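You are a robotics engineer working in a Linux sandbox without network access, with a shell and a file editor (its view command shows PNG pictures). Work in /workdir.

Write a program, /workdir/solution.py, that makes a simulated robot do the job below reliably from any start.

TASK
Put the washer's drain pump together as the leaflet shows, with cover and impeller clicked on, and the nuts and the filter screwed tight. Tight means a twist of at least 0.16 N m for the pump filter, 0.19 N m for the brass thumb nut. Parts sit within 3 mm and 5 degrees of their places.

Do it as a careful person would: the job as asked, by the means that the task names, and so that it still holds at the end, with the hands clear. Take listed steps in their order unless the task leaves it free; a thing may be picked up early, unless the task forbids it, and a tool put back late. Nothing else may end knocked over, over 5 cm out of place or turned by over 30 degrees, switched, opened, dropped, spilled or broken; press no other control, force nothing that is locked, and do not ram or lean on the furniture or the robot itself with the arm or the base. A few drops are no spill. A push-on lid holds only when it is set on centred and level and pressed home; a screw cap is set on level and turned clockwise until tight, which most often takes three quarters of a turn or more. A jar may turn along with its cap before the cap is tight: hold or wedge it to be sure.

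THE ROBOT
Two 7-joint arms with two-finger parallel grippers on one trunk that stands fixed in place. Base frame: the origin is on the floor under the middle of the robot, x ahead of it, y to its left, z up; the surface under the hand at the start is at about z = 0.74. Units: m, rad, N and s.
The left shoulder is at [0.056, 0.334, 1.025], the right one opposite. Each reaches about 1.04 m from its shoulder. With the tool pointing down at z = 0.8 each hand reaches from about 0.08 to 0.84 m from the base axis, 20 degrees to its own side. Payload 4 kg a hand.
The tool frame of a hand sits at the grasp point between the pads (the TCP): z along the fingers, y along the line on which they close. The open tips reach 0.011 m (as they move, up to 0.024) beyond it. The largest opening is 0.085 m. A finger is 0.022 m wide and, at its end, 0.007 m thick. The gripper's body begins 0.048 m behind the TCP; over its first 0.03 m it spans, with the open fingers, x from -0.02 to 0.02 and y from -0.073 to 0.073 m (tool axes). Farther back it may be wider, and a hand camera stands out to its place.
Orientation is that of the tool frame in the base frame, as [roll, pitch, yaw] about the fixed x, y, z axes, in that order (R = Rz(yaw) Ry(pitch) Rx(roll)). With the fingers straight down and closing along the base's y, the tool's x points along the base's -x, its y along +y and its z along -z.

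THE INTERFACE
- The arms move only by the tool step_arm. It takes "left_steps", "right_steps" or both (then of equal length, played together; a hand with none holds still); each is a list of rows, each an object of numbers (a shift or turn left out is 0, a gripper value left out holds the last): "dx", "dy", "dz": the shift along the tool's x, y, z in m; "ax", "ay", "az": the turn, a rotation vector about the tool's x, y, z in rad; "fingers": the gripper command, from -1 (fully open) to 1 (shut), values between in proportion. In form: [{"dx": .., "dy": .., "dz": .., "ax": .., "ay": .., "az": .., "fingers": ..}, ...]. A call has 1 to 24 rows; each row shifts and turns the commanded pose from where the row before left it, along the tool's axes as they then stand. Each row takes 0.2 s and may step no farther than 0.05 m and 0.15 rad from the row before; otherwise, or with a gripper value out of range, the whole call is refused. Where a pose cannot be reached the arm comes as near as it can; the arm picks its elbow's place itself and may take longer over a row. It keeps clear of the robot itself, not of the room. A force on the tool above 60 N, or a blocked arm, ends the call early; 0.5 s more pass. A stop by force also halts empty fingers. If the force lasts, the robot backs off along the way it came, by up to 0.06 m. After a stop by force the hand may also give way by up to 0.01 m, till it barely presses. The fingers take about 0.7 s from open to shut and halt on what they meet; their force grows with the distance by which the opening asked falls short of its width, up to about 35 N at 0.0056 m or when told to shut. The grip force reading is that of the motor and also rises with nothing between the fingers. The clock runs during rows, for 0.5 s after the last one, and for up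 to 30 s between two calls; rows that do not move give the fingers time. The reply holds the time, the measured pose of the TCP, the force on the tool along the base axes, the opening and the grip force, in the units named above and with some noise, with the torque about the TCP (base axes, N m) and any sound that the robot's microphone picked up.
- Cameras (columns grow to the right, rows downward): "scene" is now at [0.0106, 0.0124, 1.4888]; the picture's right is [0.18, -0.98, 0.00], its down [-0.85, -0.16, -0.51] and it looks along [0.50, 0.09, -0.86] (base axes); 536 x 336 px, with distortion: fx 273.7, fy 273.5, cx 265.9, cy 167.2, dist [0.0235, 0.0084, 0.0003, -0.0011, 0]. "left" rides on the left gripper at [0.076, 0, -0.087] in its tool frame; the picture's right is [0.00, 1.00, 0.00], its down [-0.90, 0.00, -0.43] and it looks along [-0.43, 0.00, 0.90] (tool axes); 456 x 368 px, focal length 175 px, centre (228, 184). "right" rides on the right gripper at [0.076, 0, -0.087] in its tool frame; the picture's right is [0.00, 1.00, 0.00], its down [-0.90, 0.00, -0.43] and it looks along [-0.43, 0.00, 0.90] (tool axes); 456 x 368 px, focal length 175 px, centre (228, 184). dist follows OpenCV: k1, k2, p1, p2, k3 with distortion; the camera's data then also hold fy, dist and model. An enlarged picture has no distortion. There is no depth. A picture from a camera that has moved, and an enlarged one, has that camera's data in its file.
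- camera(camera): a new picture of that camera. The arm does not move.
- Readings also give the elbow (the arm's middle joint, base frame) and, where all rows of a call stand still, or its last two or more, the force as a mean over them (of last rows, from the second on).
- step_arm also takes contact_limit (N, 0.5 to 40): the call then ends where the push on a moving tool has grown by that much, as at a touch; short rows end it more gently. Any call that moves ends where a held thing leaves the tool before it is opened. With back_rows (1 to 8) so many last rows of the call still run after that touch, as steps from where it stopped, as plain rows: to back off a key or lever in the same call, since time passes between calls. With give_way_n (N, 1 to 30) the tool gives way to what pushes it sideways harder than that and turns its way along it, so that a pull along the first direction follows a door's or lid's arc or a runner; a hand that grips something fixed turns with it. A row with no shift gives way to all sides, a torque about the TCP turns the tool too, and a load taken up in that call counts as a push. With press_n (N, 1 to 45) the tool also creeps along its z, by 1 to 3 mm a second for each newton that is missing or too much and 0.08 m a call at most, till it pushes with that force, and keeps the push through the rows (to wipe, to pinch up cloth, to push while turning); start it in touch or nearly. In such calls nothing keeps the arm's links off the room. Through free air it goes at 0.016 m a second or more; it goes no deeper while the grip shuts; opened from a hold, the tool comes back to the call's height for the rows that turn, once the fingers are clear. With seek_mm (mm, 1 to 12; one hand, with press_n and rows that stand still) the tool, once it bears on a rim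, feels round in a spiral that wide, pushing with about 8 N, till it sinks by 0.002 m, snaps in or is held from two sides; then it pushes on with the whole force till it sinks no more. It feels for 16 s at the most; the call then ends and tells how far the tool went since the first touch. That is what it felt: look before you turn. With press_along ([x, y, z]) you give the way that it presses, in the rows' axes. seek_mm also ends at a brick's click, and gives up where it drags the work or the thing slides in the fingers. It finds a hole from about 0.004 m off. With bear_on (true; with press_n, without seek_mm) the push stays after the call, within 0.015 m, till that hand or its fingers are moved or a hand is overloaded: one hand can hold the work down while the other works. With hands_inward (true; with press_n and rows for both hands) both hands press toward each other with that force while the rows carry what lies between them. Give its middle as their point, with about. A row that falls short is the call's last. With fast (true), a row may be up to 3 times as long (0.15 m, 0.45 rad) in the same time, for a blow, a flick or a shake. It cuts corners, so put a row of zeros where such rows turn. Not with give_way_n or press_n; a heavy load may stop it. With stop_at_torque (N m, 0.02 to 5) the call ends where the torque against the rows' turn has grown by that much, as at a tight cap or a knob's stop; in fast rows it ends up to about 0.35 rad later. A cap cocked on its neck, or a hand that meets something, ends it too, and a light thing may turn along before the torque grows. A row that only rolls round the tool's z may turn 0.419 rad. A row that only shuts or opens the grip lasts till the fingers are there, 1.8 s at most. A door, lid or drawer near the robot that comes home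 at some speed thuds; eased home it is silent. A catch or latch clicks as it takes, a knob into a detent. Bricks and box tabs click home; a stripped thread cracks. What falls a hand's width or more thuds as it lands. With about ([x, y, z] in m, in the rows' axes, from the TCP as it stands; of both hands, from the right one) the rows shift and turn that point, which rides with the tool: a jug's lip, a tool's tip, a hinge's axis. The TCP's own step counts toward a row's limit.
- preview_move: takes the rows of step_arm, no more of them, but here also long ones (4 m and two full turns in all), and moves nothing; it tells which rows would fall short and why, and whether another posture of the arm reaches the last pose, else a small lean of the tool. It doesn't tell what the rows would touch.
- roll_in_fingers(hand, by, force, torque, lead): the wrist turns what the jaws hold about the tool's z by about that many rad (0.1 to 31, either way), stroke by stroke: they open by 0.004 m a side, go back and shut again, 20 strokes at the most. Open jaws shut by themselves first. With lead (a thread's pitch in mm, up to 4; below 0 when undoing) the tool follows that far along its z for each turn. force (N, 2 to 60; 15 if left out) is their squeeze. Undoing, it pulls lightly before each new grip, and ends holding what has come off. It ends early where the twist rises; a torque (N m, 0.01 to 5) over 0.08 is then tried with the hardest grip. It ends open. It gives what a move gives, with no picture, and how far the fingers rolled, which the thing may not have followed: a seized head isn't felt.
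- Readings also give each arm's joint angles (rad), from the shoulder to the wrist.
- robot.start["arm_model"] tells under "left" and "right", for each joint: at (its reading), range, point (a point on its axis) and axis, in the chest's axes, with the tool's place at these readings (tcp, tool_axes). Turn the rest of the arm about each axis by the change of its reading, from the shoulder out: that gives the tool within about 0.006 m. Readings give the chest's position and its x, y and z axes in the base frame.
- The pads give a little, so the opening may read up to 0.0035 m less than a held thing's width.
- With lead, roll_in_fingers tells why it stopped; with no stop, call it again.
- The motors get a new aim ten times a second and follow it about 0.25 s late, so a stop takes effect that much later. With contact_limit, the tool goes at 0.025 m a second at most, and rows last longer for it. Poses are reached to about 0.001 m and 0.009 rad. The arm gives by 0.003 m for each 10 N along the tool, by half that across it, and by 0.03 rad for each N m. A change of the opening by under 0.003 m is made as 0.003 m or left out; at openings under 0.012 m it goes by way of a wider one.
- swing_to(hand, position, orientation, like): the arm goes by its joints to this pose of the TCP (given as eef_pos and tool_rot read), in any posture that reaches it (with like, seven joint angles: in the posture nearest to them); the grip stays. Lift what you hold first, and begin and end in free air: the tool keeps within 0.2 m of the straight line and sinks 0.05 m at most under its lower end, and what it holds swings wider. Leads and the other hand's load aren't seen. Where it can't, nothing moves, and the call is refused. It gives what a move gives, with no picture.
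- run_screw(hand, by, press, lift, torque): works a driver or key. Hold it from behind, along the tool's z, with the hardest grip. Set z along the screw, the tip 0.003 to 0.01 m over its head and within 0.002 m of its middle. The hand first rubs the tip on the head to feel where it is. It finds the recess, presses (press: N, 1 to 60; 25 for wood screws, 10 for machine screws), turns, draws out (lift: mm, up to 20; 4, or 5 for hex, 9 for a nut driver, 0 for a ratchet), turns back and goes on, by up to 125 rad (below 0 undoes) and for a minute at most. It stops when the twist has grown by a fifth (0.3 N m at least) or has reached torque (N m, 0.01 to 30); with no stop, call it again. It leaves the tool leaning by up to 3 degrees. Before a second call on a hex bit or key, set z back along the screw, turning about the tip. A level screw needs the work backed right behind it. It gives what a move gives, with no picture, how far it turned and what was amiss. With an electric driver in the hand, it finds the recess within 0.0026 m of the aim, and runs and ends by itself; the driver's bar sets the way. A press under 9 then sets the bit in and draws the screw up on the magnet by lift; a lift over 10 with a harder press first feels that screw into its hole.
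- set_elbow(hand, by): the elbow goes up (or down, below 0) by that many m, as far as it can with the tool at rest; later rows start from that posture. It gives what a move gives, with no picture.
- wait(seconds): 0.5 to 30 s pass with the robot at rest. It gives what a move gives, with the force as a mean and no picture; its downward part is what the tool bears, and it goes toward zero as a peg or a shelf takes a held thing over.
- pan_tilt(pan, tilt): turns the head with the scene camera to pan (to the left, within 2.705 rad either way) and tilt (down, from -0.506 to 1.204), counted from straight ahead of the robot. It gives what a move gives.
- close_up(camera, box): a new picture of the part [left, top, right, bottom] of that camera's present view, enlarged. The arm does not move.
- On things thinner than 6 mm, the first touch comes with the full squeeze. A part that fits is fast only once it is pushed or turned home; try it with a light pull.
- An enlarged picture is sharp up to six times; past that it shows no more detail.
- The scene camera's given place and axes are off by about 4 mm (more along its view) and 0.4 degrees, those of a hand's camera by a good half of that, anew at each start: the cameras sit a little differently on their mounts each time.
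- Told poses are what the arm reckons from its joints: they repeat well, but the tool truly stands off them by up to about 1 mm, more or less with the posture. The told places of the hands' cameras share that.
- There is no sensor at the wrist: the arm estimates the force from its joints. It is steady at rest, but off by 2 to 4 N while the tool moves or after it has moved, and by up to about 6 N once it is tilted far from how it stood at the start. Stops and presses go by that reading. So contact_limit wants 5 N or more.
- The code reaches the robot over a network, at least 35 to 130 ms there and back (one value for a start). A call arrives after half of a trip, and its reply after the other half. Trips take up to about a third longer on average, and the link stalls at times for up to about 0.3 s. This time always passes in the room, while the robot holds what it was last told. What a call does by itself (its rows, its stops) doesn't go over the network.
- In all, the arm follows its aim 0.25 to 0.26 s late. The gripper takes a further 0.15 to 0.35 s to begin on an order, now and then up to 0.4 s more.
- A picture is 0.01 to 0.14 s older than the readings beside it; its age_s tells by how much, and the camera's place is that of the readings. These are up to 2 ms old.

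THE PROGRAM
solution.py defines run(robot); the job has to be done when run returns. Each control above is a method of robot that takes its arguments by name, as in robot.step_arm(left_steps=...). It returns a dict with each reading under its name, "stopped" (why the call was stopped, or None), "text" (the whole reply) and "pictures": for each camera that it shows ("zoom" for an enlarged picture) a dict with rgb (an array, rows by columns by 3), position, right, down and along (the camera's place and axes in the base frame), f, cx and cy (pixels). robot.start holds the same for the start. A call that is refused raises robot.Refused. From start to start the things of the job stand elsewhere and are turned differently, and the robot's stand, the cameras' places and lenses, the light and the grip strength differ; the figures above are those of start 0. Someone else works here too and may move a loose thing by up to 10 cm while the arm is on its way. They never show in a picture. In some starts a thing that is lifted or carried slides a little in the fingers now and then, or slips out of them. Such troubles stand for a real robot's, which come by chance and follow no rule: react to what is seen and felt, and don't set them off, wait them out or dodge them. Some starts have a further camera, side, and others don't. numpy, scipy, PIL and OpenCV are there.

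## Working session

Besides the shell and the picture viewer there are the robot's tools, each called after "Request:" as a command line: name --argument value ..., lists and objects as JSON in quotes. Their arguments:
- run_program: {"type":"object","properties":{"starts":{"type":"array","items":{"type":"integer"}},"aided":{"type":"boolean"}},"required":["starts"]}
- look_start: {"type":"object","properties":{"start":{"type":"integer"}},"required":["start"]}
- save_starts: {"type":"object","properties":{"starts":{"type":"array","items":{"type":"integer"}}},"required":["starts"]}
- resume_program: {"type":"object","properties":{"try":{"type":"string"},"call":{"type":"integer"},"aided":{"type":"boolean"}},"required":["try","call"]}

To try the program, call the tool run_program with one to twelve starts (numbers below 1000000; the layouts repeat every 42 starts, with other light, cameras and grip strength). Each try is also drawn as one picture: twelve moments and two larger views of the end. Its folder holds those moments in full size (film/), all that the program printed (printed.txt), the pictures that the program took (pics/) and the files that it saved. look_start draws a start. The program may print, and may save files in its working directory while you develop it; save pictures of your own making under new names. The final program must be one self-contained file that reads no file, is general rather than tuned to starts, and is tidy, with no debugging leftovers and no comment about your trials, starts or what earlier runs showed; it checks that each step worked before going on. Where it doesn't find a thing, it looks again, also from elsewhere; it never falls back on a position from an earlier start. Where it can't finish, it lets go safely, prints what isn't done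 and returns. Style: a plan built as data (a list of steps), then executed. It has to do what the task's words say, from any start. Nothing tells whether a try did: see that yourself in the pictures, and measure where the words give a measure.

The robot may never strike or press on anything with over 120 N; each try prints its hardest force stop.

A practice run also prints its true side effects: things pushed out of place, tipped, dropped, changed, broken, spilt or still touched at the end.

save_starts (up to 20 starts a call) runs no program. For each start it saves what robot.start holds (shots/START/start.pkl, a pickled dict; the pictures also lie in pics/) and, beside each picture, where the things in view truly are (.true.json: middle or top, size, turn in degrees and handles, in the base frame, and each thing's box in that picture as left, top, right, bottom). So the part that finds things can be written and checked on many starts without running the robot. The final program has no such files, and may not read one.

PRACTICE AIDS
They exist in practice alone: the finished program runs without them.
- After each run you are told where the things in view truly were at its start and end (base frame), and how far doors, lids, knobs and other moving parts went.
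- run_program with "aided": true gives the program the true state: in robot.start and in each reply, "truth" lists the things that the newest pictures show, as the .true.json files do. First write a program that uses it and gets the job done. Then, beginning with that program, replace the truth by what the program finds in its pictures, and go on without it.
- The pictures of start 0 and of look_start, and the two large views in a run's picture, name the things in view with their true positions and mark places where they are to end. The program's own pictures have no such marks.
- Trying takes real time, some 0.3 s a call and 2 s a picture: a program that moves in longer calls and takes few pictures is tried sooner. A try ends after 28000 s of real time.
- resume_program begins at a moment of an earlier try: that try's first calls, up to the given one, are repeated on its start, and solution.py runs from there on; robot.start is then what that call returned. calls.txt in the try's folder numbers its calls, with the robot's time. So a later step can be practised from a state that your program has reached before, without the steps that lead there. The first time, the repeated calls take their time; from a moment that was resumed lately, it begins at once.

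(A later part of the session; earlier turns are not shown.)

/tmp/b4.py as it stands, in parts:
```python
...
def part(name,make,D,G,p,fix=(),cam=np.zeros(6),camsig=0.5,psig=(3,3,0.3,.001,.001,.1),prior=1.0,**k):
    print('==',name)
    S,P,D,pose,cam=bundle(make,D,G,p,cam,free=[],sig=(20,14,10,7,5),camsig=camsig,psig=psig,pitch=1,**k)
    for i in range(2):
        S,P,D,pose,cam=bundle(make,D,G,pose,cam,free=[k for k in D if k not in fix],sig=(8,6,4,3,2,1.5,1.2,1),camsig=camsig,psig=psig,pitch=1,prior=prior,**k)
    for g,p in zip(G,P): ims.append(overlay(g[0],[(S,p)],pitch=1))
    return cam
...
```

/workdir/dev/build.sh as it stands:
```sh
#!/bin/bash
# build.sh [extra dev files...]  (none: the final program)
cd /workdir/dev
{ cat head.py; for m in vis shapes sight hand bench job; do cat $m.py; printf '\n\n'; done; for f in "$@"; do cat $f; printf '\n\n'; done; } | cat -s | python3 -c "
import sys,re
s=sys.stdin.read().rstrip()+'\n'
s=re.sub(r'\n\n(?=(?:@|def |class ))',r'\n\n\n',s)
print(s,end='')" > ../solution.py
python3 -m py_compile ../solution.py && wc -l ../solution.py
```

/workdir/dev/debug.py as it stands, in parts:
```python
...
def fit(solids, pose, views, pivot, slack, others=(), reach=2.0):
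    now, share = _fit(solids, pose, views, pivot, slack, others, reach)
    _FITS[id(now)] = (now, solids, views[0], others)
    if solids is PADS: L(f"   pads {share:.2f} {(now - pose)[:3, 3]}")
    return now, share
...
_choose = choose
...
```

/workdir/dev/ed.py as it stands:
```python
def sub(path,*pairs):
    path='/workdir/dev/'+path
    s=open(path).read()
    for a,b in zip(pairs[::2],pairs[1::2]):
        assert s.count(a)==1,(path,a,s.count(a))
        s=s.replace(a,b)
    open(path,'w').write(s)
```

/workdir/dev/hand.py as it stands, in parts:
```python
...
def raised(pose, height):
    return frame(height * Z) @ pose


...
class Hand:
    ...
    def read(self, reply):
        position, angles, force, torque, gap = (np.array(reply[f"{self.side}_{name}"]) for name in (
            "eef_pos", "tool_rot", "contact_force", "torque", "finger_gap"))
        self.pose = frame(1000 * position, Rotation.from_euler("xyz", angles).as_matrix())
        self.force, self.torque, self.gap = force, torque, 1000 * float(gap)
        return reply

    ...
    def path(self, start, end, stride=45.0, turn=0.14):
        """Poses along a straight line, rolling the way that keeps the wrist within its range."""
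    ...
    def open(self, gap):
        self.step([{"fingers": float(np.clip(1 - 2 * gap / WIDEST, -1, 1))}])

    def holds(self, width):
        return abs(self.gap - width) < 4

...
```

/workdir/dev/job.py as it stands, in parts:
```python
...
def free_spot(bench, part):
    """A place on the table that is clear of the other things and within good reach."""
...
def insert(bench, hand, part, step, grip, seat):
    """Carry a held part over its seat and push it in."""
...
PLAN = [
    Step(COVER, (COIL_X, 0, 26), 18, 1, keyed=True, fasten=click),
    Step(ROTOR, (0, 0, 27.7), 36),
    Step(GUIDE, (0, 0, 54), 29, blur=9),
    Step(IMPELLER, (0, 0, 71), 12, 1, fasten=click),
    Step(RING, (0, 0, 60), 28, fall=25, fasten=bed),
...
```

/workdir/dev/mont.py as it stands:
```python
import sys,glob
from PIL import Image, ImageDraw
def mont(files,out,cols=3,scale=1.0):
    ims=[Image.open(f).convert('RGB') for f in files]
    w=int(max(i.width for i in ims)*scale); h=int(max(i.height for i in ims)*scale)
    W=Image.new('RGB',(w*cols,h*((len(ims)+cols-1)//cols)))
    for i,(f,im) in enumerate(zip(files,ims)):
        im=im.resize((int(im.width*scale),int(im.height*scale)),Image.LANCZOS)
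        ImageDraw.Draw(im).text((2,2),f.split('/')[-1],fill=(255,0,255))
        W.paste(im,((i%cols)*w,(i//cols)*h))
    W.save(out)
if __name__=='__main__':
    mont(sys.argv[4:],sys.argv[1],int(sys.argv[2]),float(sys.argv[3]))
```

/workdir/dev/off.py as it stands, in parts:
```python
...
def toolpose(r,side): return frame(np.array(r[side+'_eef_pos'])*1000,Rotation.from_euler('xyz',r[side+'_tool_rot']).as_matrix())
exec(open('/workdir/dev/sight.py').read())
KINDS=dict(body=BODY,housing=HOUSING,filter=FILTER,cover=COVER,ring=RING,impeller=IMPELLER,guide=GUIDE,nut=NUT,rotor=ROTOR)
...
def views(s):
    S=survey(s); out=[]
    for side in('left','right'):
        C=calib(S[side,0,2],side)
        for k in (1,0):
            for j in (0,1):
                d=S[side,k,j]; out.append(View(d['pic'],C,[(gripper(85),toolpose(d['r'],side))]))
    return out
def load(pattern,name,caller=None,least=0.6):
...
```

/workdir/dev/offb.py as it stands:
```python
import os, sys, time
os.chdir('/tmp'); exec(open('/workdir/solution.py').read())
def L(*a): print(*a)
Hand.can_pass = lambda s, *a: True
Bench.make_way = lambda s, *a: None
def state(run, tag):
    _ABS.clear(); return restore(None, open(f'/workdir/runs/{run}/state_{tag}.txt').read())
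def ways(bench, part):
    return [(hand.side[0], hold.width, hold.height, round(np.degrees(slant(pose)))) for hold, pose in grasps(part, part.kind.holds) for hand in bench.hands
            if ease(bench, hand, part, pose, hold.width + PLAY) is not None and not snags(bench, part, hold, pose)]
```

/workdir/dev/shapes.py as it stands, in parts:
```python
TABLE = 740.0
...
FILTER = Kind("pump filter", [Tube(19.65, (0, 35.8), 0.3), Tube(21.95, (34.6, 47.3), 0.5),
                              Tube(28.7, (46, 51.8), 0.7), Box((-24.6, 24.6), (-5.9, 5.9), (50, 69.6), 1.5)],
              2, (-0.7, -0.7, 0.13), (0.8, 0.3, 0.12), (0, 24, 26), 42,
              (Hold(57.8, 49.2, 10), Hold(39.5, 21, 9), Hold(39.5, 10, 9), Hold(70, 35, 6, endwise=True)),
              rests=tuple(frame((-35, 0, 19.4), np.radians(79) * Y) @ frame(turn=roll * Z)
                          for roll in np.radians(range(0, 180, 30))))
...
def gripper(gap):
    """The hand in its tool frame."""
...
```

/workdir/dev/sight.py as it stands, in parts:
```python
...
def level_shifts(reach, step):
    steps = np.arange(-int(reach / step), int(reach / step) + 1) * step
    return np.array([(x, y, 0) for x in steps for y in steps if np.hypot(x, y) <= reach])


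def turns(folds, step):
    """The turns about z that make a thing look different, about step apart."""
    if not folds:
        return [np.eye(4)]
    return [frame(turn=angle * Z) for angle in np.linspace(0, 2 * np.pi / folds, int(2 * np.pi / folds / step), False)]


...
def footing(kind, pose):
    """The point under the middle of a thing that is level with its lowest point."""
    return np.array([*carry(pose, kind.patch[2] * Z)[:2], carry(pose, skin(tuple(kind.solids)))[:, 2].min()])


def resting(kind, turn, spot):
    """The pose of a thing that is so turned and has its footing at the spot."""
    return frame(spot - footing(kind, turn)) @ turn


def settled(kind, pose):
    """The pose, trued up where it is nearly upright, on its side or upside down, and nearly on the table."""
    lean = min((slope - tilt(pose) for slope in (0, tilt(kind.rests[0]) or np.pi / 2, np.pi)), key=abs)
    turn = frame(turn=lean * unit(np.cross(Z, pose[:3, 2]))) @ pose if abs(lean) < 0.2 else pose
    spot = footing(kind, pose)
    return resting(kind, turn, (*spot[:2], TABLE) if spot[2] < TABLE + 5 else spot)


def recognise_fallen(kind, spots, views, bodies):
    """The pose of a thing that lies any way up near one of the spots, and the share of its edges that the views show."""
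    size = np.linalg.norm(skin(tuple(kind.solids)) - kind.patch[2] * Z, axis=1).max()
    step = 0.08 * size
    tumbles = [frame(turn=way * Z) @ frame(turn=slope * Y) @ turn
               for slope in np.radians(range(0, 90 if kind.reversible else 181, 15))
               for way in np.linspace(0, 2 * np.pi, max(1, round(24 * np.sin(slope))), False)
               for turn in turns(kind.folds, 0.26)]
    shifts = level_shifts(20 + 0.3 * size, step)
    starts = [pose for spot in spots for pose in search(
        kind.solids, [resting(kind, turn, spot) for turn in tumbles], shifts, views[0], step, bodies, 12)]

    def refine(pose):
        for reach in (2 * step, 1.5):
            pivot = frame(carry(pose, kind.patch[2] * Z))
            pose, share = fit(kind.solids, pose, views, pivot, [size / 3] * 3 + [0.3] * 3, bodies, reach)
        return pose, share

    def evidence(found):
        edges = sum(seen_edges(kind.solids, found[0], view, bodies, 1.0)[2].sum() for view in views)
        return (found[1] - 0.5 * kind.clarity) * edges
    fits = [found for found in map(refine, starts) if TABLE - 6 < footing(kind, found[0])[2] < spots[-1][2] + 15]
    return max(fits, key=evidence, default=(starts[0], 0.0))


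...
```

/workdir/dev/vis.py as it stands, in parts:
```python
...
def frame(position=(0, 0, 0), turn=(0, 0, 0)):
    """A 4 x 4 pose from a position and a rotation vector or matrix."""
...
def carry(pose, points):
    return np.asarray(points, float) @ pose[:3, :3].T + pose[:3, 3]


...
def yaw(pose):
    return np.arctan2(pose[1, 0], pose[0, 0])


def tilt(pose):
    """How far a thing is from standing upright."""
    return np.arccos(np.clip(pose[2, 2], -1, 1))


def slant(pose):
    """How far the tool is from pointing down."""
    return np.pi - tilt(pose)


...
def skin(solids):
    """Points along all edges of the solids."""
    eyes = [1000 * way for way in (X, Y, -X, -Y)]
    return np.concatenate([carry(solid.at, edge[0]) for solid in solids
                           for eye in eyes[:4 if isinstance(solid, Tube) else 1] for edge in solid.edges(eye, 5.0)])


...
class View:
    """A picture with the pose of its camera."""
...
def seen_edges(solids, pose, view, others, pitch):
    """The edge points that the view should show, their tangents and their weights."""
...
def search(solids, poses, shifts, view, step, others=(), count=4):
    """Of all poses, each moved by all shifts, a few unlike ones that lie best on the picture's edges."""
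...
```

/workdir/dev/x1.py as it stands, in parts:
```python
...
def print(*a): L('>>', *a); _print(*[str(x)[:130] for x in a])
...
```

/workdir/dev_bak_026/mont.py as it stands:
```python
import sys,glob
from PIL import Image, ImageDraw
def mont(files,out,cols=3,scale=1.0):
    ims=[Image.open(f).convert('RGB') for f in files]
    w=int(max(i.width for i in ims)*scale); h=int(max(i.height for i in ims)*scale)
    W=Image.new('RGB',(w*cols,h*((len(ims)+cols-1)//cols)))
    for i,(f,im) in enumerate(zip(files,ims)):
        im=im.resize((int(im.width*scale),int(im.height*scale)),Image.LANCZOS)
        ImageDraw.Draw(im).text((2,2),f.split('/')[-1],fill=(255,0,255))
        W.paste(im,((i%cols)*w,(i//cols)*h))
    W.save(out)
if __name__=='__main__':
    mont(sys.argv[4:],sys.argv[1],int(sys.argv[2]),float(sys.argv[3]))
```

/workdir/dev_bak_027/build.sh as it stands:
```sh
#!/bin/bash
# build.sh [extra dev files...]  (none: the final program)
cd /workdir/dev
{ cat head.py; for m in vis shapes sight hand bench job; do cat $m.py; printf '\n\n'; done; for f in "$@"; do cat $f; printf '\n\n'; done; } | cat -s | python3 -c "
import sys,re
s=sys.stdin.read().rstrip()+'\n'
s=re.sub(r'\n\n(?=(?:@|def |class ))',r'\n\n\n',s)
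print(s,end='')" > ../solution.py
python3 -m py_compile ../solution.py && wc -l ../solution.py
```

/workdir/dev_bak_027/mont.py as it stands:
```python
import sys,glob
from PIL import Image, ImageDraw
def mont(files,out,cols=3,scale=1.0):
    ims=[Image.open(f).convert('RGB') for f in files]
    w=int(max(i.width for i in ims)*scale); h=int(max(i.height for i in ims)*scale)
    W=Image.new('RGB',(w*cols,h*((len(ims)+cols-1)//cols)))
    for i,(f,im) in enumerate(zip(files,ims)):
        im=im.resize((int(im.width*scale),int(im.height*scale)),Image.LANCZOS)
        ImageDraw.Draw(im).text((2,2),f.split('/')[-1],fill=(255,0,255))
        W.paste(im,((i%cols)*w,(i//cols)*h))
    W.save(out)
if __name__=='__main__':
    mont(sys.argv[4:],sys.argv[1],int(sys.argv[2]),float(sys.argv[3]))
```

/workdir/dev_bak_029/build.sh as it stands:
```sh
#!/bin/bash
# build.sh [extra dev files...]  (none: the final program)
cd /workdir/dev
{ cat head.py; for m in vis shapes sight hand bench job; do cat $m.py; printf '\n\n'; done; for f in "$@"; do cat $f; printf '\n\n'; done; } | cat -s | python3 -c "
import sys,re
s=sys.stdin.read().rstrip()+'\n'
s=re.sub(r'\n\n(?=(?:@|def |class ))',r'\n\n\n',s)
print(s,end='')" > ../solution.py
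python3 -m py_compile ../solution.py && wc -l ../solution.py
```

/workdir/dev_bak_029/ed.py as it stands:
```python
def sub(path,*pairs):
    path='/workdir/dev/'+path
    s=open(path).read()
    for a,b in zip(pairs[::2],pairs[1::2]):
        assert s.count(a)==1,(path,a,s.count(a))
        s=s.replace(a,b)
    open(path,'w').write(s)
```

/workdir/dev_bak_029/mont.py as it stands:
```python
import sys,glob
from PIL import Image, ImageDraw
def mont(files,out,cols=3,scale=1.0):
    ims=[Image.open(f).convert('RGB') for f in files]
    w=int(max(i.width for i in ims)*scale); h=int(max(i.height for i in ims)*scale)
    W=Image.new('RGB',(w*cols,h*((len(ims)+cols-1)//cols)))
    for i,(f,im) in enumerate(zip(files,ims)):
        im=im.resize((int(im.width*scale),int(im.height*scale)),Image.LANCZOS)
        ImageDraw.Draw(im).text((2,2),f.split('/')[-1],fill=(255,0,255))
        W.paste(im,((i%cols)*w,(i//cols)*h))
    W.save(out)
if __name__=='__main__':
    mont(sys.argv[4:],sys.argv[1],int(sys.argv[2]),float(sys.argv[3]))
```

View /workdir/runs/030_start17/pics/009_zoom.png

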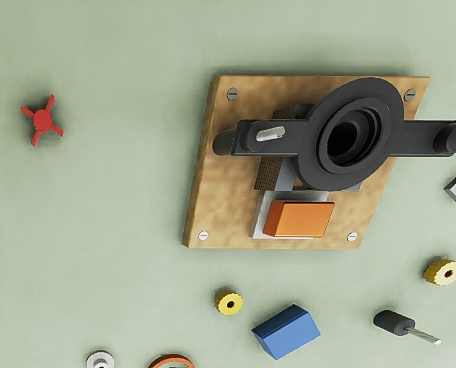

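```bash
cd /workdir/dev; python3 - <<'E'
import json,glob
for f in sorted(glob.glob('/workdir/shots/17/pics/*.true.json'))[:3]:
    for t in json.load(open(f))['things']:
        print(f[-20:],t['name'],t.get('centre') or t.get('top'))
E
grep -n "" ../runs/030_start17/log.txt | sed -n 1,30p | cut -c1-200
```

```text
s/000_left.true.json magnet rotor [0.538, -0.134, 0.767]
s/000_left.true.json shaft guide [0.479, 0.17, 0.748]
s/000_left.true.json seal ring [0.462, 0.086, 0.744]
s/000_left.true.json pump housing [0.727, -0.18, 0.776]
s/000_left.true.json coil cover [0.524, -0.025, 0.751]
s/000_left.true.json impeller [0.716, 0.234, 0.748]
s/000_left.true.json pump filter [0.555, -0.285, 0.766]
s/000_left.true.json brass thumb nut [0.558, 0.043, 0.747]
s/000_left.true.json brass thumb nut [0.591, -0.161, 0.747]
/000_right.true.json magnet rotor [0.538, -0.134, 0.767]
/000_right.true.json shaft guide [0.479, 0.17, 0.748]
/000_right.true.json seal ring [0.462, 0.086, 0.744]
/000_right.true.json pump housing [0.727, -0.18, 0.776]
/000_right.true.json coil cover [0.524, -0.025, 0.751]
/000_right.true.json impeller [0.716, 0.234, 0.748]
/000_right.true.json pump filter [0.555, -0.285, 0.766]
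/000_right.true.json brass thumb nut [0.558, 0.043, 0.747]
/000_right.true.json brass thumb nut [0.591, -0.161, 0.747]
/000_scene.true.json magnet rotor [0.538, -0.134, 0.767]
/000_scene.true.json shaft guide [0.479, 0.17, 0.748]
/000_scene.true.json seal ring [0.462, 0.086, 0.744]
/000_scene.true.json pump housing [0.727, -0.18, 0.776]
/000_scene.true.json coil cover [0.524, -0.025, 0.751]
/000_scene.true.json impeller [0.716, 0.234, 0.748]
/000_scene.true.json pump filter [0.555, -0.285, 0.766]
/000_scene.true.json brass thumb nut [0.558, 0.043, 0.747]
/000_scene.true.json brass thumb nut [0.591, -0.161, 0.747]
1:#1 t8 swing l n0  p[400.2 299.8 260.3] h-0 f[-0.3  0.3  0.6] tz0.110 g85.3/0 j[-0.2  0.   1.1 -0.1] 
2:#2 t16 swing r n0  p[ 400.2 -300.5  259.9] h0 f[ 0.  -0.5  0.8] tz-0.050 g85.3/0 j[-0.3  0.   1.1 -0.1] 
3:#3 t19 step_ l n7  p[600.  221.2 219. ] h0 f[-0.5  0.5  0.3] tz-0.090 g85.3/0 j[-0.2  0.1  1.3 -0.3] 
4:#4 t19 step_ l n1  p[600.  221.3 219. ] h0 f[-0.4  0.7  0.4] tz-0.090 g85.3/0 j[-0.2  0.1  1.3 -0.3] 
5:   pads 1.00 [ 0.  -0.3 -0.2]
6:   fit1 cover share 1.00 at [525.1 -24.6   0.8] rot [ 0.  -0.  40.4] moved [-0.9 -0.6  0.8] recognise [99, 31] 0.0s
7:   fit2 impeller share 0.93 at [715.8 233.7   0. ] rot [ 0.  -0.  62.9] moved [-0.2 -0.3  0. ] recognise [93] 0.0s
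8:   fit3 rotor share 0.30 at [703.4 -94.6   0. ] rot [-0.  0. -0.] moved [-0.1 -0.5  0. ] recognise [30, 28, 21, 18] 0.1s
9:   fit4 rotor share 0.26 at [733.   -7.6   0.1] rot [-0.  0. -0.] moved [-5.4 -5.5  0.1] recognise [21, 20, 25, 21] 0.1s
10:   fit5 rotor share 0.19 at [694.2 -60.7   0. ] rot [-0.  0. -0.] moved [-0.1  0.8  0. ] recognise [18, 21, 17, 15] 0.1s
11:   fit6 nut share 0.77 at [ 591.6 -161.7    0.3] rot [-0. -0. -0.] moved [0.5 0.3 0.3] recognise [76, 39] 0.0s
12:   fit7 nut share 0.93 at [557.7  43.    0.2] rot [ 0. -0.  0.] moved [ 0.6 -0.1  0.2] recognise [92, 37] 0.0s
13:#15 t25 step_ r n7  p[ 600.6 -220.1  220.4] h-0 f[ 0.  -0.5  0.3] tz-0.050 g85.3/0 j[-0.2  0.1  1.3 -0.3] 
14:#16 t26 step_ r n1  p[ 600.2 -220.6  220.7] h-0 f[ 0.2 -0.1  0.5] tz-0.030 g85.3/0 j[-0.2  0.1  1.3 -0.3] 
15:   pads 1.00 [ 0.2 -0.3  0.7]
16:   fit8 housing share 0.91 at [ 727.  -180.3   -0. ] rot [   0.     0.1 -122. ] moved [-1.   0.7 -0. ] recognise [90, 81, 48, 48] 0.2s
17:   fit9 filter share 0.89 at [ 524.7 -300.    18.9] rot [-18.2  77.5  22. ] moved [-3.4  1.5 -0.5] recognise [88, 88, 84, 79] 0.9s
18:   fit10 rotor share 0.27 at [732.6  54.5   0. ] rot [ 0.  0. -0.] moved [0. 0. 0.] recognise [27, 21, 21, 20] 0.1s
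19:   fit11 rotor share 0.90 at [ 537.3 -133.9   -0.1] rot [-0.  0. -0.] moved [ 0.4 -0.4 -0.1] recognise [89] 0.0s
20:#24 t34 step_ l n7  p[400.  220.2 220.4] h0 f[-0.4  1.5  1.1] tz-0.130 g85.3/0 j[-0.2  0.1  1.  -0.4] 
21:#25 t34 step_ l n1  p[400.1 220.2 220.4] h0 f[-0.3  1.6  0.9] tz-0.130 g85.3/0 j[-0.2  0.1  1.  -0.4] 
22:   fit12 ring share 0.96 at [461.7  85.7  -0. ] rot [-0. -0.  0.] moved [-0.3 -0.3 -0. ] recognise [96, 25] 0.1s
23:   fit13 guide share 0.81 at [479.1 170.2  -0.1] rot [-0. -0. -0.] moved [-0.5  0.2 -0.1] recognise [80] 0.0s
24:#30 t38 step_ r n7  p[ 399.8 -220.4  219.5] h-0 f[ 0.2 -1.1  0.6] tz-0.090 g85.3/0 j[-0.2  0.1  1.  -0.4] 
25:#31 t39 step_ r n1  p[ 400.2 -220.4  219.4] h-0 f[ 0.2 -1.   0.6] tz-0.080 g85.3/0 j[-0.2  0.1  1.  -0.4] 
26:#34 t41 step_ l n7  p[500.3 400.3 220.5] h0 f[0.4 1.1 0.2] tz-0.100 g85.3/0 j[-0.1  0.1  1.1  0.1] 
27:#35 t42 step_ l n1  p[500.2 400.  220.7] h0 f[0.7 0.9 0.1] tz-0.100 g85.3/0 j[-0.1  0.1  1.1  0.1] 
28:#38 t45 step_ r n7  p[ 500.  -400.5  220.1] h-0 f[-0.1 -0.5  0.8] tz-0.060 g85.3/0 j[-0.1  0.1  1.1  0.1] 
29:#39 t46 step_ r n1  p[ 499.8 -400.1  220.3] h-0 f[-0.3 -0.4  0.8] tz-0.020 g85.3/0 j[-0.1  0.1  1.1  0.1] 
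30:#42 t49 step_ l n11  p[519.5  39.6 220.1] h0 f[ 0.3  2.4 -0.2] tz-0.070 g85.3/0 j[-0.2  0.1  1.3 -0.7] 
```

```bash
cd /workdir/dev; grep -n "fallen\|>>\|choose" ../runs/030_start18/log.txt | cut -c1-220 | tail -40; python3 mont.py /tmp/m.png 3 0.6 ../runs/030_start18/fallen051*.jpg ../runs/030_start18/fallen059*.jpg ../runs/030_start18/fallen067*.jpg
```

```text
22:   choose coil cover tilt 0 left 49 slant 0 -> 0 goal tilt 0 0s
26:>> Once more, as the coil cover is not where it was.
53:   fallen21 cover share 0.98 spot [364.  180.7] x1 at [362.5 181.7  -0.6] tilt 1 true-fit [ 0.5 -0.6  0.6] tilt 0 vs 1 14s
54:   choose coil cover tilt 0 right 49 slant 0 -> 0 goal tilt 0 0s
86:   choose magnet rotor tilt 0 left 6 slant 0 -> 0 goal tilt 0 1s
107:   choose shaft guide tilt 0 left 17 slant 0 -> 0 goal tilt 0 1s
129:   choose impeller tilt 0 left 27 slant 0 -> 0 goal tilt 0 0s
162:   choose seal ring tilt 0 left 8 slant 0 -> 0 goal tilt 0 0s
183:   choose pump housing tilt 0 None 0s
185:   choose pump housing tilt 0 right 56 slant 0 -> 0 goal tilt 0 8s
195:>> Once more, as the fingers missed the pump housing.
218:   fallen51 housing share 0.23 spot [ 610.4 -126. ] x1 at [ 594.8 -137.5   64.9] tilt 119 true-fit [-10.9  -8.  -11.4] tilt 0 vs 119 29s
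222:   fallen52 housing share 0.27 spot [632. -54.] x1 at [635.2 -67.1  49.2] tilt 91 true-fit [-61.1 -59.6 -12.3] tilt 0 vs 91 32s
226:   fallen53 housing share 0.87 spot [ 596. -174.] x1 at [ 610.5 -126.6   -0.6] tilt 0 true-fit [-0.6 -1.4  0.6] tilt 0 vs 0 33s
227:   choose pump housing tilt 0 None 0s
228:   choose pump housing tilt 0 right 56 slant 0 -> 0 goal tilt 0 8s
234:>> Once more, as the fingers met something beside the pump housing.
256:   fallen59 housing share 0.23 spot [ 609.9 -125.9] x1 at [629.6 -81.9  85.3] tilt 91 true-fit [ 16.1 -40.2 -48.7] tilt 0 vs 91 28s
260:   fallen60 housing share 0.20 spot [634. -52.] x1 at [ 611.1 -105.8   69.3] tilt 123 true-fit [  2.6 -51.2 -13.8] tilt 0 vs 123 33s
264:   fallen61 housing share 0.86 spot [ 596. -174.] x1 at [ 610.4 -126.3   -0.2] tilt 0 true-fit [-0.4 -0.7  0.2] tilt 0 vs 0 33s
265:   choose pump housing tilt 0 None 0s
266:   choose pump housing tilt 0 right 56 slant 0 -> 0 goal tilt 0 8s
277:>> Once more, as the fingers missed the pump housing.
299:   fallen67 housing share 0.22 spot [ 610.3 -125.1] x1 at [ 595.2 -135.3   65.1] tilt 120 true-fit [-11.3  -7.6 -11. ] tilt 0 vs 120 33s
303:   fallen68 housing share 0.23 spot [636. -52.] x1 at [637.8 -52.5  79.1] tilt 86 true-fit [  7.7 -67.8 -45.3] tilt 0 vs 86 29s
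307:   fallen69 housing share 0.63 spot [ 592. -172.] x1 at [ 610.7 -125.3   -2.8] tilt 0 true-fit [-0.8 -0.4  2.8] tilt 0 vs 0 28s
308:   choose pump housing tilt 0 None 0s
309:   choose pump housing tilt 0 right 56 slant 0 -> 0 goal tilt 0 7s
319:>> Once more, as the fingers missed the pump housing.
341:   fallen75 housing share 0.22 spot [ 609.9 -124. ] x1 at [ 594.4 -136.6   64.3] tilt 120 true-fit [ -8.5  -9.2 -10.3] tilt 0 vs 120 27s
345:   fallen76 housing share 0.22 spot [634. -52.] x1 at [601.2 -95.8  75.6] tilt 123 true-fit [  2.9 -59.7 -19.7] tilt 0 vs 123 27s
349:   fallen77 housing share 0.86 spot [ 596. -172.] x1 at [ 610.4 -124.9   -0.6] tilt 0 true-fit [-0.6 -1.   0.6] tilt 0 vs 0 28s
350:   choose pump housing tilt 0 None 0s
351:   choose pump housing tilt 0 right 56 slant 0 -> 0 goal tilt 0 7s
361:>> Once more, as the fingers missed the pump housing.
383:   fallen83 housing share 0.21 spot [ 611.  -122.5] x1 at [ 595.2 -133.3   65.5] tilt 119 true-fit [-10.8  -7.4 -11.9] tilt 0 vs 119 27s
387:   fallen84 housing share 0.22 spot [638. -50.] x1 at [638.1 -53.8  79.5] tilt 87 true-fit [  7.9 -61.8 -45.5] tilt 0 vs 87 27s
391:   fallen85 housing share 0.00 spot [ 592. -170.] x1 at [ 610.4 -120.8   75.3] tilt 165 true-fit [ 5.3  4.8 -4.5] tilt 0 vs 165 27s
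403:>> Once more, as the pump housing is not seen to sit right.
411:>> Stopped, as the pump housing could not be fitted. Not done: pump housing, brass thumb nut, brass thumb nut, pump filter.
```

View /tmp/m.png

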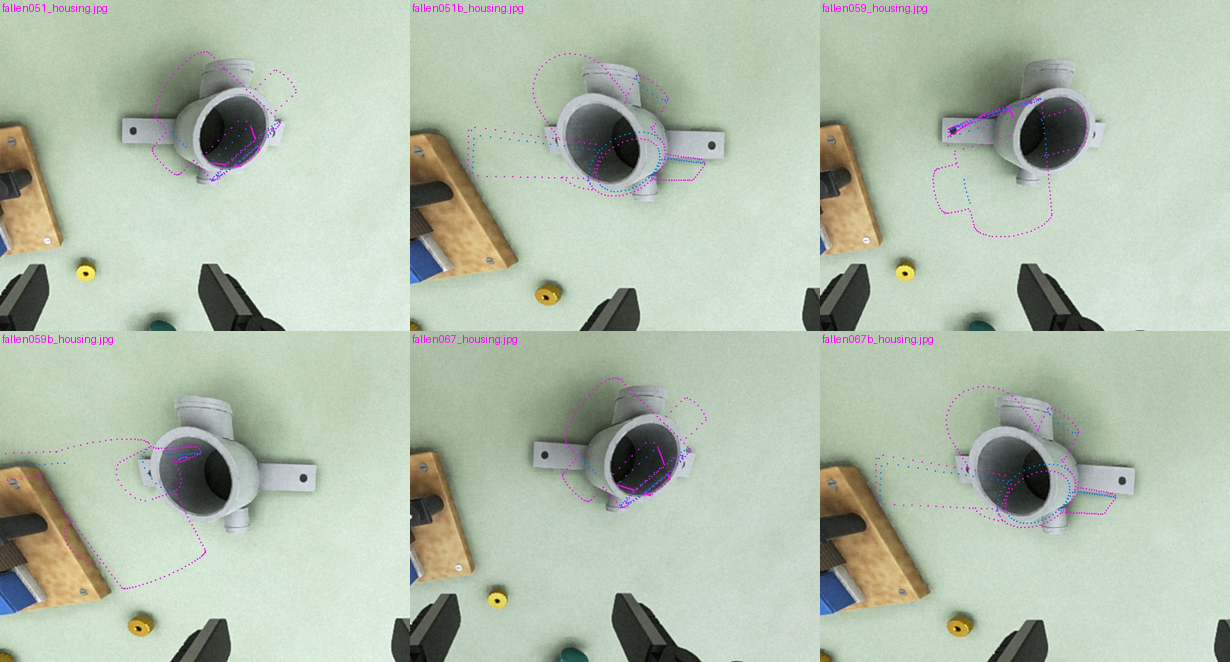

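```bash
cd /workdir/dev; cp -r /workdir/dev /workdir/dev_bak_030; python3 - <<'E'
import pickle,glob,numpy as np
for f in sorted(glob.glob('/workdir/runs/0[23]*/fallen*.pkl')):
    d=pickle.load(open(f,'rb')); t=d['truth']
    if t is None: print(f[14:],d['name'],round(d['share'],2),'no truth'); continue
    c=1000*np.array(t['centre']); dist=np.linalg.norm(c[:2]-d['spots'][0][:2])
    if dist<60: print(f[14:],d['name'],round(d['share'],2),'dist',round(dist),'tilt',t['tilt'],'fit tilt',round(np.degrees(np.arccos(np.clip(d['pose'][2,2],-1,1)))),len(d['spots']))
E
```

```text
028_start10/fallen030.pkl rotor 0.8 dist 19 tilt 90 fit tilt 91 1
028_start10/fallen032.pkl rotor 0.84 dist 0 tilt 0 fit tilt 0 1
028_start10/fallen045.pkl guide 0.84 dist 0 tilt 0 fit tilt 0 1
028_start10/fallen058.pkl impeller 0.87 dist 0 tilt 0 fit tilt 1 1
028_start10/fallen072.pkl nut 0.82 dist 1 tilt 0 fit tilt 9 1
028_start10/fallen074.pkl nut 0.87 dist 1 tilt 0 fit tilt 7 1
028_start10/fallen089.pkl housing 0.68 dist 8 tilt 54 fit tilt 54 1
028_start10/fallen091.pkl housing 0.87 dist 3 tilt 0 fit tilt 0 1
028_start11/fallen025.pkl cover 0.95 dist 3 tilt 180 fit tilt 3 1
028_start11/fallen045.pkl rotor 0.8 dist 10 tilt 90 fit tilt 94 1
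028_start11/fallen047.pkl rotor 0.97 dist 3 tilt 0 fit tilt 180 1
028_start11/fallen049.pkl rotor 0.88 dist 17 tilt 90 fit tilt 88 1
028_start11/fallen070.pkl rotor 0.82 dist 23 tilt 90 fit tilt 86 1
028_start11/fallen072.pkl rotor 0.91 dist 2 tilt 0 fit tilt 0 1
028_start11/fallen083.pkl guide 0.89 dist 2 tilt 0 fit tilt 0 1
028_start11/fallen094.pkl impeller 0.88 dist 2 tilt 180 fit tilt 178 1
028_start11/fallen096.pkl impeller 0.93 dist 59 tilt 179 fit tilt 89 1
028_start9/fallen035.pkl cover 0.92 dist 3 tilt 90 fit tilt 89 1
028_start9/fallen037.pkl cover 0.93 dist 1 tilt 0 fit tilt 3 1
028_start9/fallen059.pkl rotor 0.87 dist 16 tilt 90 fit tilt 92 1
028_start9/fallen061.pkl rotor 0.83 dist 15 tilt 90 fit tilt 92 1
028_start9/fallen063.pkl rotor 0.87 dist 3 tilt 0 fit tilt 0 1
028_start9/fallen076.pkl guide 0.86 dist 2 tilt 0 fit tilt 0 1
028_start9/fallen091.pkl impeller 0.9 dist 2 tilt 90 fit tilt 90 1
028_start9/fallen093.pkl impeller 0.92 dist 2 tilt 0 fit tilt 1 1
028_start9/fallen108.pkl nut 0.88 dist 3 tilt 0 fit tilt 8 1
029_start10/fallen058.pkl filter 0.73 dist 9 tilt 79 fit tilt 78 1
029_start10/fallen060.pkl filter 0.72 dist 9 tilt 79 fit tilt 78 1
029_start10/fallen062.pkl filter 0.73 dist 9 tilt 79 fit tilt 78 1
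029_start10/fallen064.pkl filter 0.71 dist 9 tilt 79 fit tilt 79 1
029_start10/fallen066.pkl filter 0.71 dist 9 tilt 79 fit tilt 78 1
029_start11/fallen025.pkl cover 1.0 dist 2 tilt 0 fit tilt 0 1
029_start11/fallen038.pkl cover 0.95 dist 1 tilt 0 fit tilt 1 1
029_start11/fallen082.pkl nut 0.94 dist 4 tilt 180 fit tilt 179 1
029_start11/fallen086.pkl nut 0.84 dist 1 tilt 0 fit tilt 3 1
029_start12/fallen054.pkl housing 0.83 dist 1 tilt 0 fit tilt 0 1
029_start12/fallen061.pkl housing 0.86 dist 2 tilt 0 fit tilt 0 1
029_start14/fallen034.pkl guide 0.8 dist 1 tilt 0 fit tilt 1 1
029_start6/fallen027.pkl guide 0.75 dist 2 tilt 0 fit tilt 2 4
029_start6/fallen029.pkl guide 0.73 dist 3 tilt 0 fit tilt 7 4
029_start9/fallen024.pkl cover 0.92 dist 3 tilt 0 fit tilt 1 1
030_start0/fallen044.pkl nut 0.85 dist 2 tilt 0 fit tilt 2 1
030_start0/fallen054.pkl nut 0.84 dist 2 tilt 0 fit tilt 3 1
030_start0/fallen059.pkl nut 0.83 dist 2 tilt 0 fit tilt 2 1
030_start1/fallen035.pkl cover 0.96 dist 2 tilt 0 fit tilt 2 1
030_start10/fallen054.pkl filter 0.91 dist 11 tilt 79 fit tilt 79 1
030_start18/fallen021.pkl cover 0.98 dist 1 tilt 0 fit tilt 1 1
030_start18/fallen051.pkl housing 0.23 dist 2 tilt 0 fit tilt 119 1
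030_start18/fallen053.pkl housing 0.87 dist 48 tilt 0 fit tilt 0 1
030_start18/fallen059.pkl housing 0.23 dist 1 tilt 0 fit tilt 91 1
030_start18/fallen061.pkl housing 0.86 dist 49 tilt 0 fit tilt 0 1
030_start18/fallen067.pkl housing 0.22 dist 1 tilt 0 fit tilt 120 1
030_start18/fallen069.pkl housing 0.63 dist 49 tilt 0 fit tilt 0 1
030_start18/fallen075.pkl housing 0.22 dist 2 tilt 0 fit tilt 120 1
030_start18/fallen077.pkl housing 0.86 dist 48 tilt 0 fit tilt 0 1
030_start18/fallen083.pkl housing 0.21 dist 2 tilt 0 fit tilt 119 1
030_start18/fallen085.pkl housing 0.0 dist 50 tilt 0 fit tilt 165 1
030_start19/fallen033.pkl impeller 0.93 dist 1 tilt 0 fit tilt 0 1
030_start19/fallen051.pkl housing 0.35 dist 1 tilt 0 fit tilt 180 1
030_start19/fallen052.pkl housing 0.86 dist 34 tilt 0 fit tilt 0 1
030_start19/fallen077.pkl filter 0.92 dist 8 tilt 79 fit tilt 78 1
030_start19/fallen080.pkl filter 0.88 dist 8 tilt 79 fit tilt 78 1
030_start4/fallen031.pkl cover 0.97 dist 1 tilt 0 fit tilt 2 1
030_start7/fallen035.pkl impeller 0.92 dist 1 tilt 0 fit tilt 1 1
030_start7/fallen070.pkl filter 0.9 dist 10 tilt 79 fit tilt 80 1
```

```bash
cd /workdir/dev; cat > /tmp/t7.py <<'E'
import sys; sys.path.insert(0,'/workdir/dev')
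from off import *
from multiprocessing import Pool
import os
os.environ['OMP_NUM_THREADS']='1'; cv2.setNumThreads(1)
def variant(kind, spots, views, bodies, cap, count):
    size = np.linalg.norm(skin(tuple(kind.solids)) - kind.patch[2] * Z, axis=1).max()
    step = min(0.08 * size, cap)
    shifts = level_shifts(20 + 0.3 * size, step)
    starts = []
    for slope in np.radians(range(0, 90 if kind.reversible else 181, 15)):
        tumbles = [frame(turn=way * Z) @ frame(turn=slope * Y) @ turn
               for way in np.linspace(0, 2 * np.pi, max(1, round(24 * np.sin(slope))), False)
               for turn in turns(kind.folds, 0.26 if np.sin(slope) > 0.1 else 0.1)]
        for spot in spots:
            starts += search(kind.solids, [resting(kind, turn, spot) for turn in tumbles], shifts, views[0], step, bodies, count)
    def refine(pose):
        for reach in (2 * step, 1.5):
            pivot = frame(carry(pose, kind.patch[2] * Z))
            pose, share = fit(kind.solids, pose, views, pivot, [size / 3] * 3 + [0.3] * 3, bodies, reach)
        return pose, share
    def evidence(found):
        edges = sum(seen_edges(kind.solids, found[0], view, bodies, 1.0)[2].sum() for view in views)
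        return (found[1] - 0.5 * kind.clarity) * edges
    fits = [found for found in map(refine, starts) if TABLE - 6 < footing(kind, found[0])[2] < spots[-1][2] + 15]
    return max(fits, key=evidence, default=(starts[0], 0.0)), sum(f[1] > 0.6 for f in fits)
def one(f):
    d=pickle.load(open(f,'rb')); kind=KINDS[d['name']]; vs=[]
    for w in d['views']:
        c=w['cam']; pic=dict(position=c[:3,3]/1000,right=c[:3,0],down=c[:3,1],along=c[:3,2],f=w['f'],cx=w['centre'][0]+.5,cy=w['centre'][1]+.5,rgb=cv2.imdecode(w['png'],1))
        vs.append(View(pic,covers=[(gripper(85),w['tool'])]))
    bodies=[(KINDS[n].solids,p) for n,p in d['others']]
    out=f"{f[14:]} was {d['share']:.2f} true tilt {d['truth']['tilt']}"
    for cap,count in ((9,2),(3.5,2)):
        t0=time.time(); (pose,share),n=variant(kind,d['spots'],vs,bodies,cap,count)
        out+=f" | {share:.2f} tilt {np.degrees(tilt(pose)):.0f} yaw {np.degrees(yaw(pose)):.0f} n{n} {time.time()-t0:.0f}s"
    return out
fs=['/workdir/runs/'+x+'.pkl' for x in '028_start10/fallen089 030_start18/fallen051 030_start18/fallen069 030_start18/fallen085 030_start19/fallen051 029_start12/fallen054'.split()]
with Pool(2) as p:
    for l in p.imap(one,fs): print(l, flush=True)
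E
OMP_NUM_THREADS=1 OPENBLAS_NUM_THREADS=1 timeout 570 python3 /tmp/t7.py 2>&1 | tail
```

```text
028_start10/fallen089.pkl was 0.68 true tilt 54 | 0.75 tilt 54 yaw 120 n1 35s | 0.75 tilt 54 yaw 120 n2 72s
030_start18/fallen051.pkl was 0.23 true tilt 0 | 0.23 tilt 91 yaw 98 n0 33s | 0.88 tilt 0 yaw -11 n2 67s
030_start18/fallen069.pkl was 0.63 true tilt 0 | 0.62 tilt 0 yaw 167 n1 31s | 0.86 tilt 0 yaw -13 n2 62s
030_start18/fallen085.pkl was 0.00 true tilt 0 | 0.87 tilt 0 yaw -15 n2 31s | 0.88 tilt 0 yaw -15 n2 61s
030_start19/fallen051.pkl was 0.35 true tilt 0 | 0.36 tilt 180 yaw 168 n0 30s | 0.86 tilt 0 yaw 160 n2 70s
029_start12/fallen054.pkl was 0.83 true tilt 0 | 0.83 tilt 0 yaw -176 n2 31s | 0.83 tilt 0 yaw -176 n2 67s
```

```bash
cd /workdir/dev; python3 - <<'E'
exec(open('/workdir/dev/ed.py').read())
sub('sight.py', '''    step = 0.08 * size
    tumbles = [frame(turn=way * Z) @ frame(turn=slope * Y) @ turn
               for slope in np.radians(range(0, 90 if kind.reversible else 181, 15))
               for way in np.linspace(0, 2 * np.pi, max(1, round(24 * np.sin(slope))), False)
               for turn in turns(kind.folds, 0.26)]
    shifts = level_shifts(20 + 0.3 * size, step)
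    starts = [pose for spot in spots for pose in search(
        kind.solids, [resting(kind, turn, spot) for turn in tumbles], shifts, views[0], step, bodies, 12)]
''', '''    step = min(0.08 * size, 3.5)
    shifts, starts = level_shifts(20 + 0.3 * size, step), []
    for slope in np.radians(range(0, 90 if kind.reversible else 181, 15)):
        ways = np.linspace(0, 2 * np.pi, max(1, round(24 * np.sin(slope))), False)
        tumbles = [frame(turn=way * Z) @ frame(turn=slope * Y) @ turn
                   for way in ways for turn in turns(kind.folds, 0.26 if len(ways) > 1 else 0.1)]
        for spot in spots:
            starts += search(kind.solids, [resting(kind, turn, spot) for turn in tumbles], shifts, views[0], step, bodies, 3)
''')
E
cat > /tmp/t8.py <<'E'
import sys; sys.path.insert(0,'/workdir/dev')
from off import *
from multiprocessing import Pool
cv2.setNumThreads(1)
def one(f):
    d=pickle.load(open(f,'rb')); kind=KINDS[d['name']]; vs=[]
    for w in d['views']:
        c=w['cam']; pic=dict(position=c[:3,3]/1000,right=c[:3,0],down=c[:3,1],along=c[:3,2],f=w['f'],cx=w['centre'][0]+.5,cy=w['centre'][1]+.5,rgb=cv2.imdecode(w['png'],1))
        vs.append(View(pic,covers=[(gripper(85),w['tool'])]))
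    bodies=[(KINDS[n].solids,p) for n,p in d['others'] if n in KINDS]
    t0=time.time(); pose,share=recognise_fallen(kind,d['spots'],vs,bodies); s=settled(kind,pose); t=d['truth']
    dist=np.linalg.norm(1000*np.array(t['centre'][:2])-d['spots'][0][:2]) if t else -1
    return f"{f[14:]} {d['name']} dist {dist:.0f} share {share:.2f} (was {d['share']:.2f}) tilt {np.degrees(tilt(s)):.0f} true {t and t['tilt']} {time.time()-t0:.0f}s"
fs=[f for f in sorted(glob.glob('/workdir/runs/0[23]*/fallen*.pkl')) if pickle.load(open(f,'rb'))['name']!='housing' and not ('029_start10' in f and '058' not in f)]
with Pool(2) as p:
    for l in p.imap(one,fs): print(l, flush=True)
E
(OMP_NUM_THREADS=1 OPENBLAS_NUM_THREADS=1 nohup python3 /tmp/t8.py > /tmp/t8.out 2>&1 &) ; grep -n "choose\|>>\|fallen" ../runs/030_start19/log.txt | cut -c1-200 | tail -30
```

```text
195:   choose pump housing tilt 0 right 56 slant 0 -> 0 goal tilt 0 0s
205:>> Once more, as the right hand was stopped: stopped in row 5 (right hand): the held thing left the tool; the commanded pose is now the measured one.
229:   fallen51 housing share 0.35 spot [ 607.6 -272.1] x1 at [ 607.8 -269.9   64.9] tilt 180 true-fit [-0.6 -1.9  7.1] tilt 0 vs 180 29s
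233:   fallen52 housing share 0.86 spot [ 574. -278.] x1 at [ 607.6 -271.9    0.2] tilt 0 true-fit [-0.4 -0.2 -0.2] tilt 0 vs 0 33s
235:   choose pump housing tilt 0 right 56 slant 0 -> 0 goal tilt 0 0s
258:   choose brass thumb nut tilt 0 left 24.6 slant 0 -> 0 goal tilt 0 2s
484:   choose brass thumb nut tilt 0 right 24.6 slant 0 -> 0 goal tilt 0 1s
690:   choose pump filter tilt 79 None 0s
691:   choose pump filter tilt 79 None 1s
692:   choose pump filter tilt 79 None 1s
693:   choose pump filter tilt 79 right 39.5 slant 0 -> 59 goal tilt 20 2s
712:   fallen72 filter share 0.01 spot [414.9   1.7] x1 at [425.7 -15.2  41.9] tilt 111 true-fit [  74.8 -391.6   -3.3] tilt 79 vs 111 13s
717:   fallen73 filter share 0.29 spot [708. -58.] x1 at [699.  -49.1  25.1] tilt 83 true-fit [-132.3 -350.8   -3.2] tilt 79 vs 83 14s
721:   fallen74 filter share 0.20 spot [ 684. -100.] x1 at [675.5 -73.   71.2] tilt 168 true-fit [-143.3 -332.1  -11. ] tilt 79 vs 168 14s
725:   fallen75 filter share 0.29 spot [704. -22.] x1 at [698.6 -43.8  26.6] tilt 83 true-fit [-131.8 -355.4   -4.6] tilt 79 vs 83 14s
726:>> Once more, as the pump filter is not where it was put.
741:   fallen77 filter share 0.92 spot [ 527.4 -391.6] x1 at [ 511.3 -371.5   18.6] tilt 78 true-fit [-0.6  0.3  0.4] tilt 79 vs 78 14s
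743:   choose pump filter tilt 79 right 57.8 slant 24 -> 55 goal tilt 0 1s
754:>> Once more, as the right hand was stopped: stopped in row 13 (right hand): the held thing left the tool; the commanded pose is now the measured one.
771:   fallen80 filter share 0.88 spot [ 651.8 -195.2] x1 at [ 628.6 -184.7   19. ] tilt 78 true-fit [-1.  -0.5 -0.1] tilt 79 vs 78 13s
772:   choose pump filter tilt 79 None 0s
773:   choose pump filter tilt 79 right 39.5 slant 19 -> 66 goal tilt 0 1s
792:   fallen82 filter share 0.02 spot [415.3  -0.2] x1 at [426.3  15.2  38.9] tilt 105 true-fit [-270.1 -465.4   -6. ] tilt 74 vs 105 13s
796:   fallen83 filter share 0.06 spot [ 668. -202.] x1 at [ 659.9 -184.6   59.9] tilt 126 true-fit [-453.9 -292.6  -15.5] tilt 74 vs 126 11s
800:   fallen84 filter share 0.25 spot [ 626. -178.] x1 at [ 620.  -173.3   26.4] tilt 63 true-fit [-429.5 -312.   -18.2] tilt 74 vs 63 11s
801:>> Once more, as the pump filter is not where it was put.
845:>> Once more, as the pump filter is not seen to sit right.
890:>> Once more, as the pump filter is not seen to sit right.
935:>> Once more, as the pump filter is not seen to sit right.
943:>> Stopped, as the pump filter could not be fitted. Not done: pump filter.
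```

```bash
cd /workdir/dev
cat > /tmp/t9.py <<'E'
exec(open('/workdir/dev/offb.py').read())
def L(*a): pass
b = state('030_start19', 'done7'); part = b.things[1]; step = PLAN[-1]
print = _print
print(part.pose[:3, 3], np.degrees(yaw(part.pose @ frame(turn=-np.pi/2*Y))), b.body.pose[:3, 3])
def goals(grip): return [raised(b.body.pose, step.proud) @ frame(step.seat, 2 * np.pi * i / 24 * Z) for i in range(24)]
for x, y in [(600, -30), (600, 170), (650, -80), (650, 170), (700, 20), (700, -80), (700, 170), (700, 70)]:
    b.body.pose[:2, 3] = x, y
    spot = free_spot(b, part); out = ''
    for a in range(0, 360, 30):
        part.pose = resting(FILTER, frame(turn=np.radians(a) * Z) @ FILTER.rests[0], spot)
        w = _choose(b, part, FILTER.holds[:1], goals, 8, True)
        out += f" {w[0].side[0]}{np.degrees(slant(part.pose @ w[2])):.0f}/{np.degrees(slant(w[3])):.0f}" if w else ' -'
    print((x, y), spot[:2], out, flush=True)
E
./build.sh debug.py; timeout 550 python3 /tmp/t9.py 2>&1 | tail -12
```

```text
1594 ../solution.py
Traceback (most recent call last):
  File "/tmp/t9.py", line 4, in <module>
    print = _print
            ^^^^^^
NameError: name '_print' is not defined. Did you mean: 'print'?
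```

```bash
cd /workdir/dev; sed -i '/^print = _print/d; s/w = _choose(/w = choose(/' /tmp/t9.py; timeout 550 python3 /tmp/t9.py 2>&1 | tail -12
```

```text
[ 678.4 -100.   758.8] 59.38551046287777 [599.6 -29.9 740.3]
(600, -30) [415. -30.]  l12/67 l24/55 l48/31 r36/43 r48/31 r48/31 l48/31 l48/31 l48/31 r48/31 r48/31 r24/55
(600, 170) [415.  90.]  l24/55 l12/67 l36/43 l48/31 r24/55 r48/31 r48/31 l48/31 l48/31 l48/31 r48/31 r36/43
(650, -80) [450. -30.]  r12/67 l36/43 l48/31 r24/55 r48/31 r48/31 l48/31 l48/31 l36/43 r48/31 r48/31 r12/67
(650, 170) [450.  90.]  l24/55 l12/67 l48/31 l48/31 r12/67 r48/31 l12/67 l48/31 l48/31 l36/43 r48/31 l24/55
(700, 20) [485.   0.]  l12/67 l24/55 l48/31 l48/31 r48/31 r48/31 l36/43 l48/31 l48/31 r48/31 r48/31 r24/55
(700, -80) [485. -30.]  r12/67 l24/55 l48/31 r12/67 r48/31 r48/31 r36/43 l48/31 l36/43 r48/31 r48/31 r24/55
(700, 170) [485.  90.]  l12/67 l24/55 l48/31 l48/31 l12/67 r36/43 l12/67 l48/31 l48/31 l36/43 r36/43 l12/67
(700, 70) [485.  30.]  l12/67 l24/55 l48/31 l48/31 r36/43 r48/31 l36/43 l48/31 l48/31 l12/67 r48/31 r24/55
```

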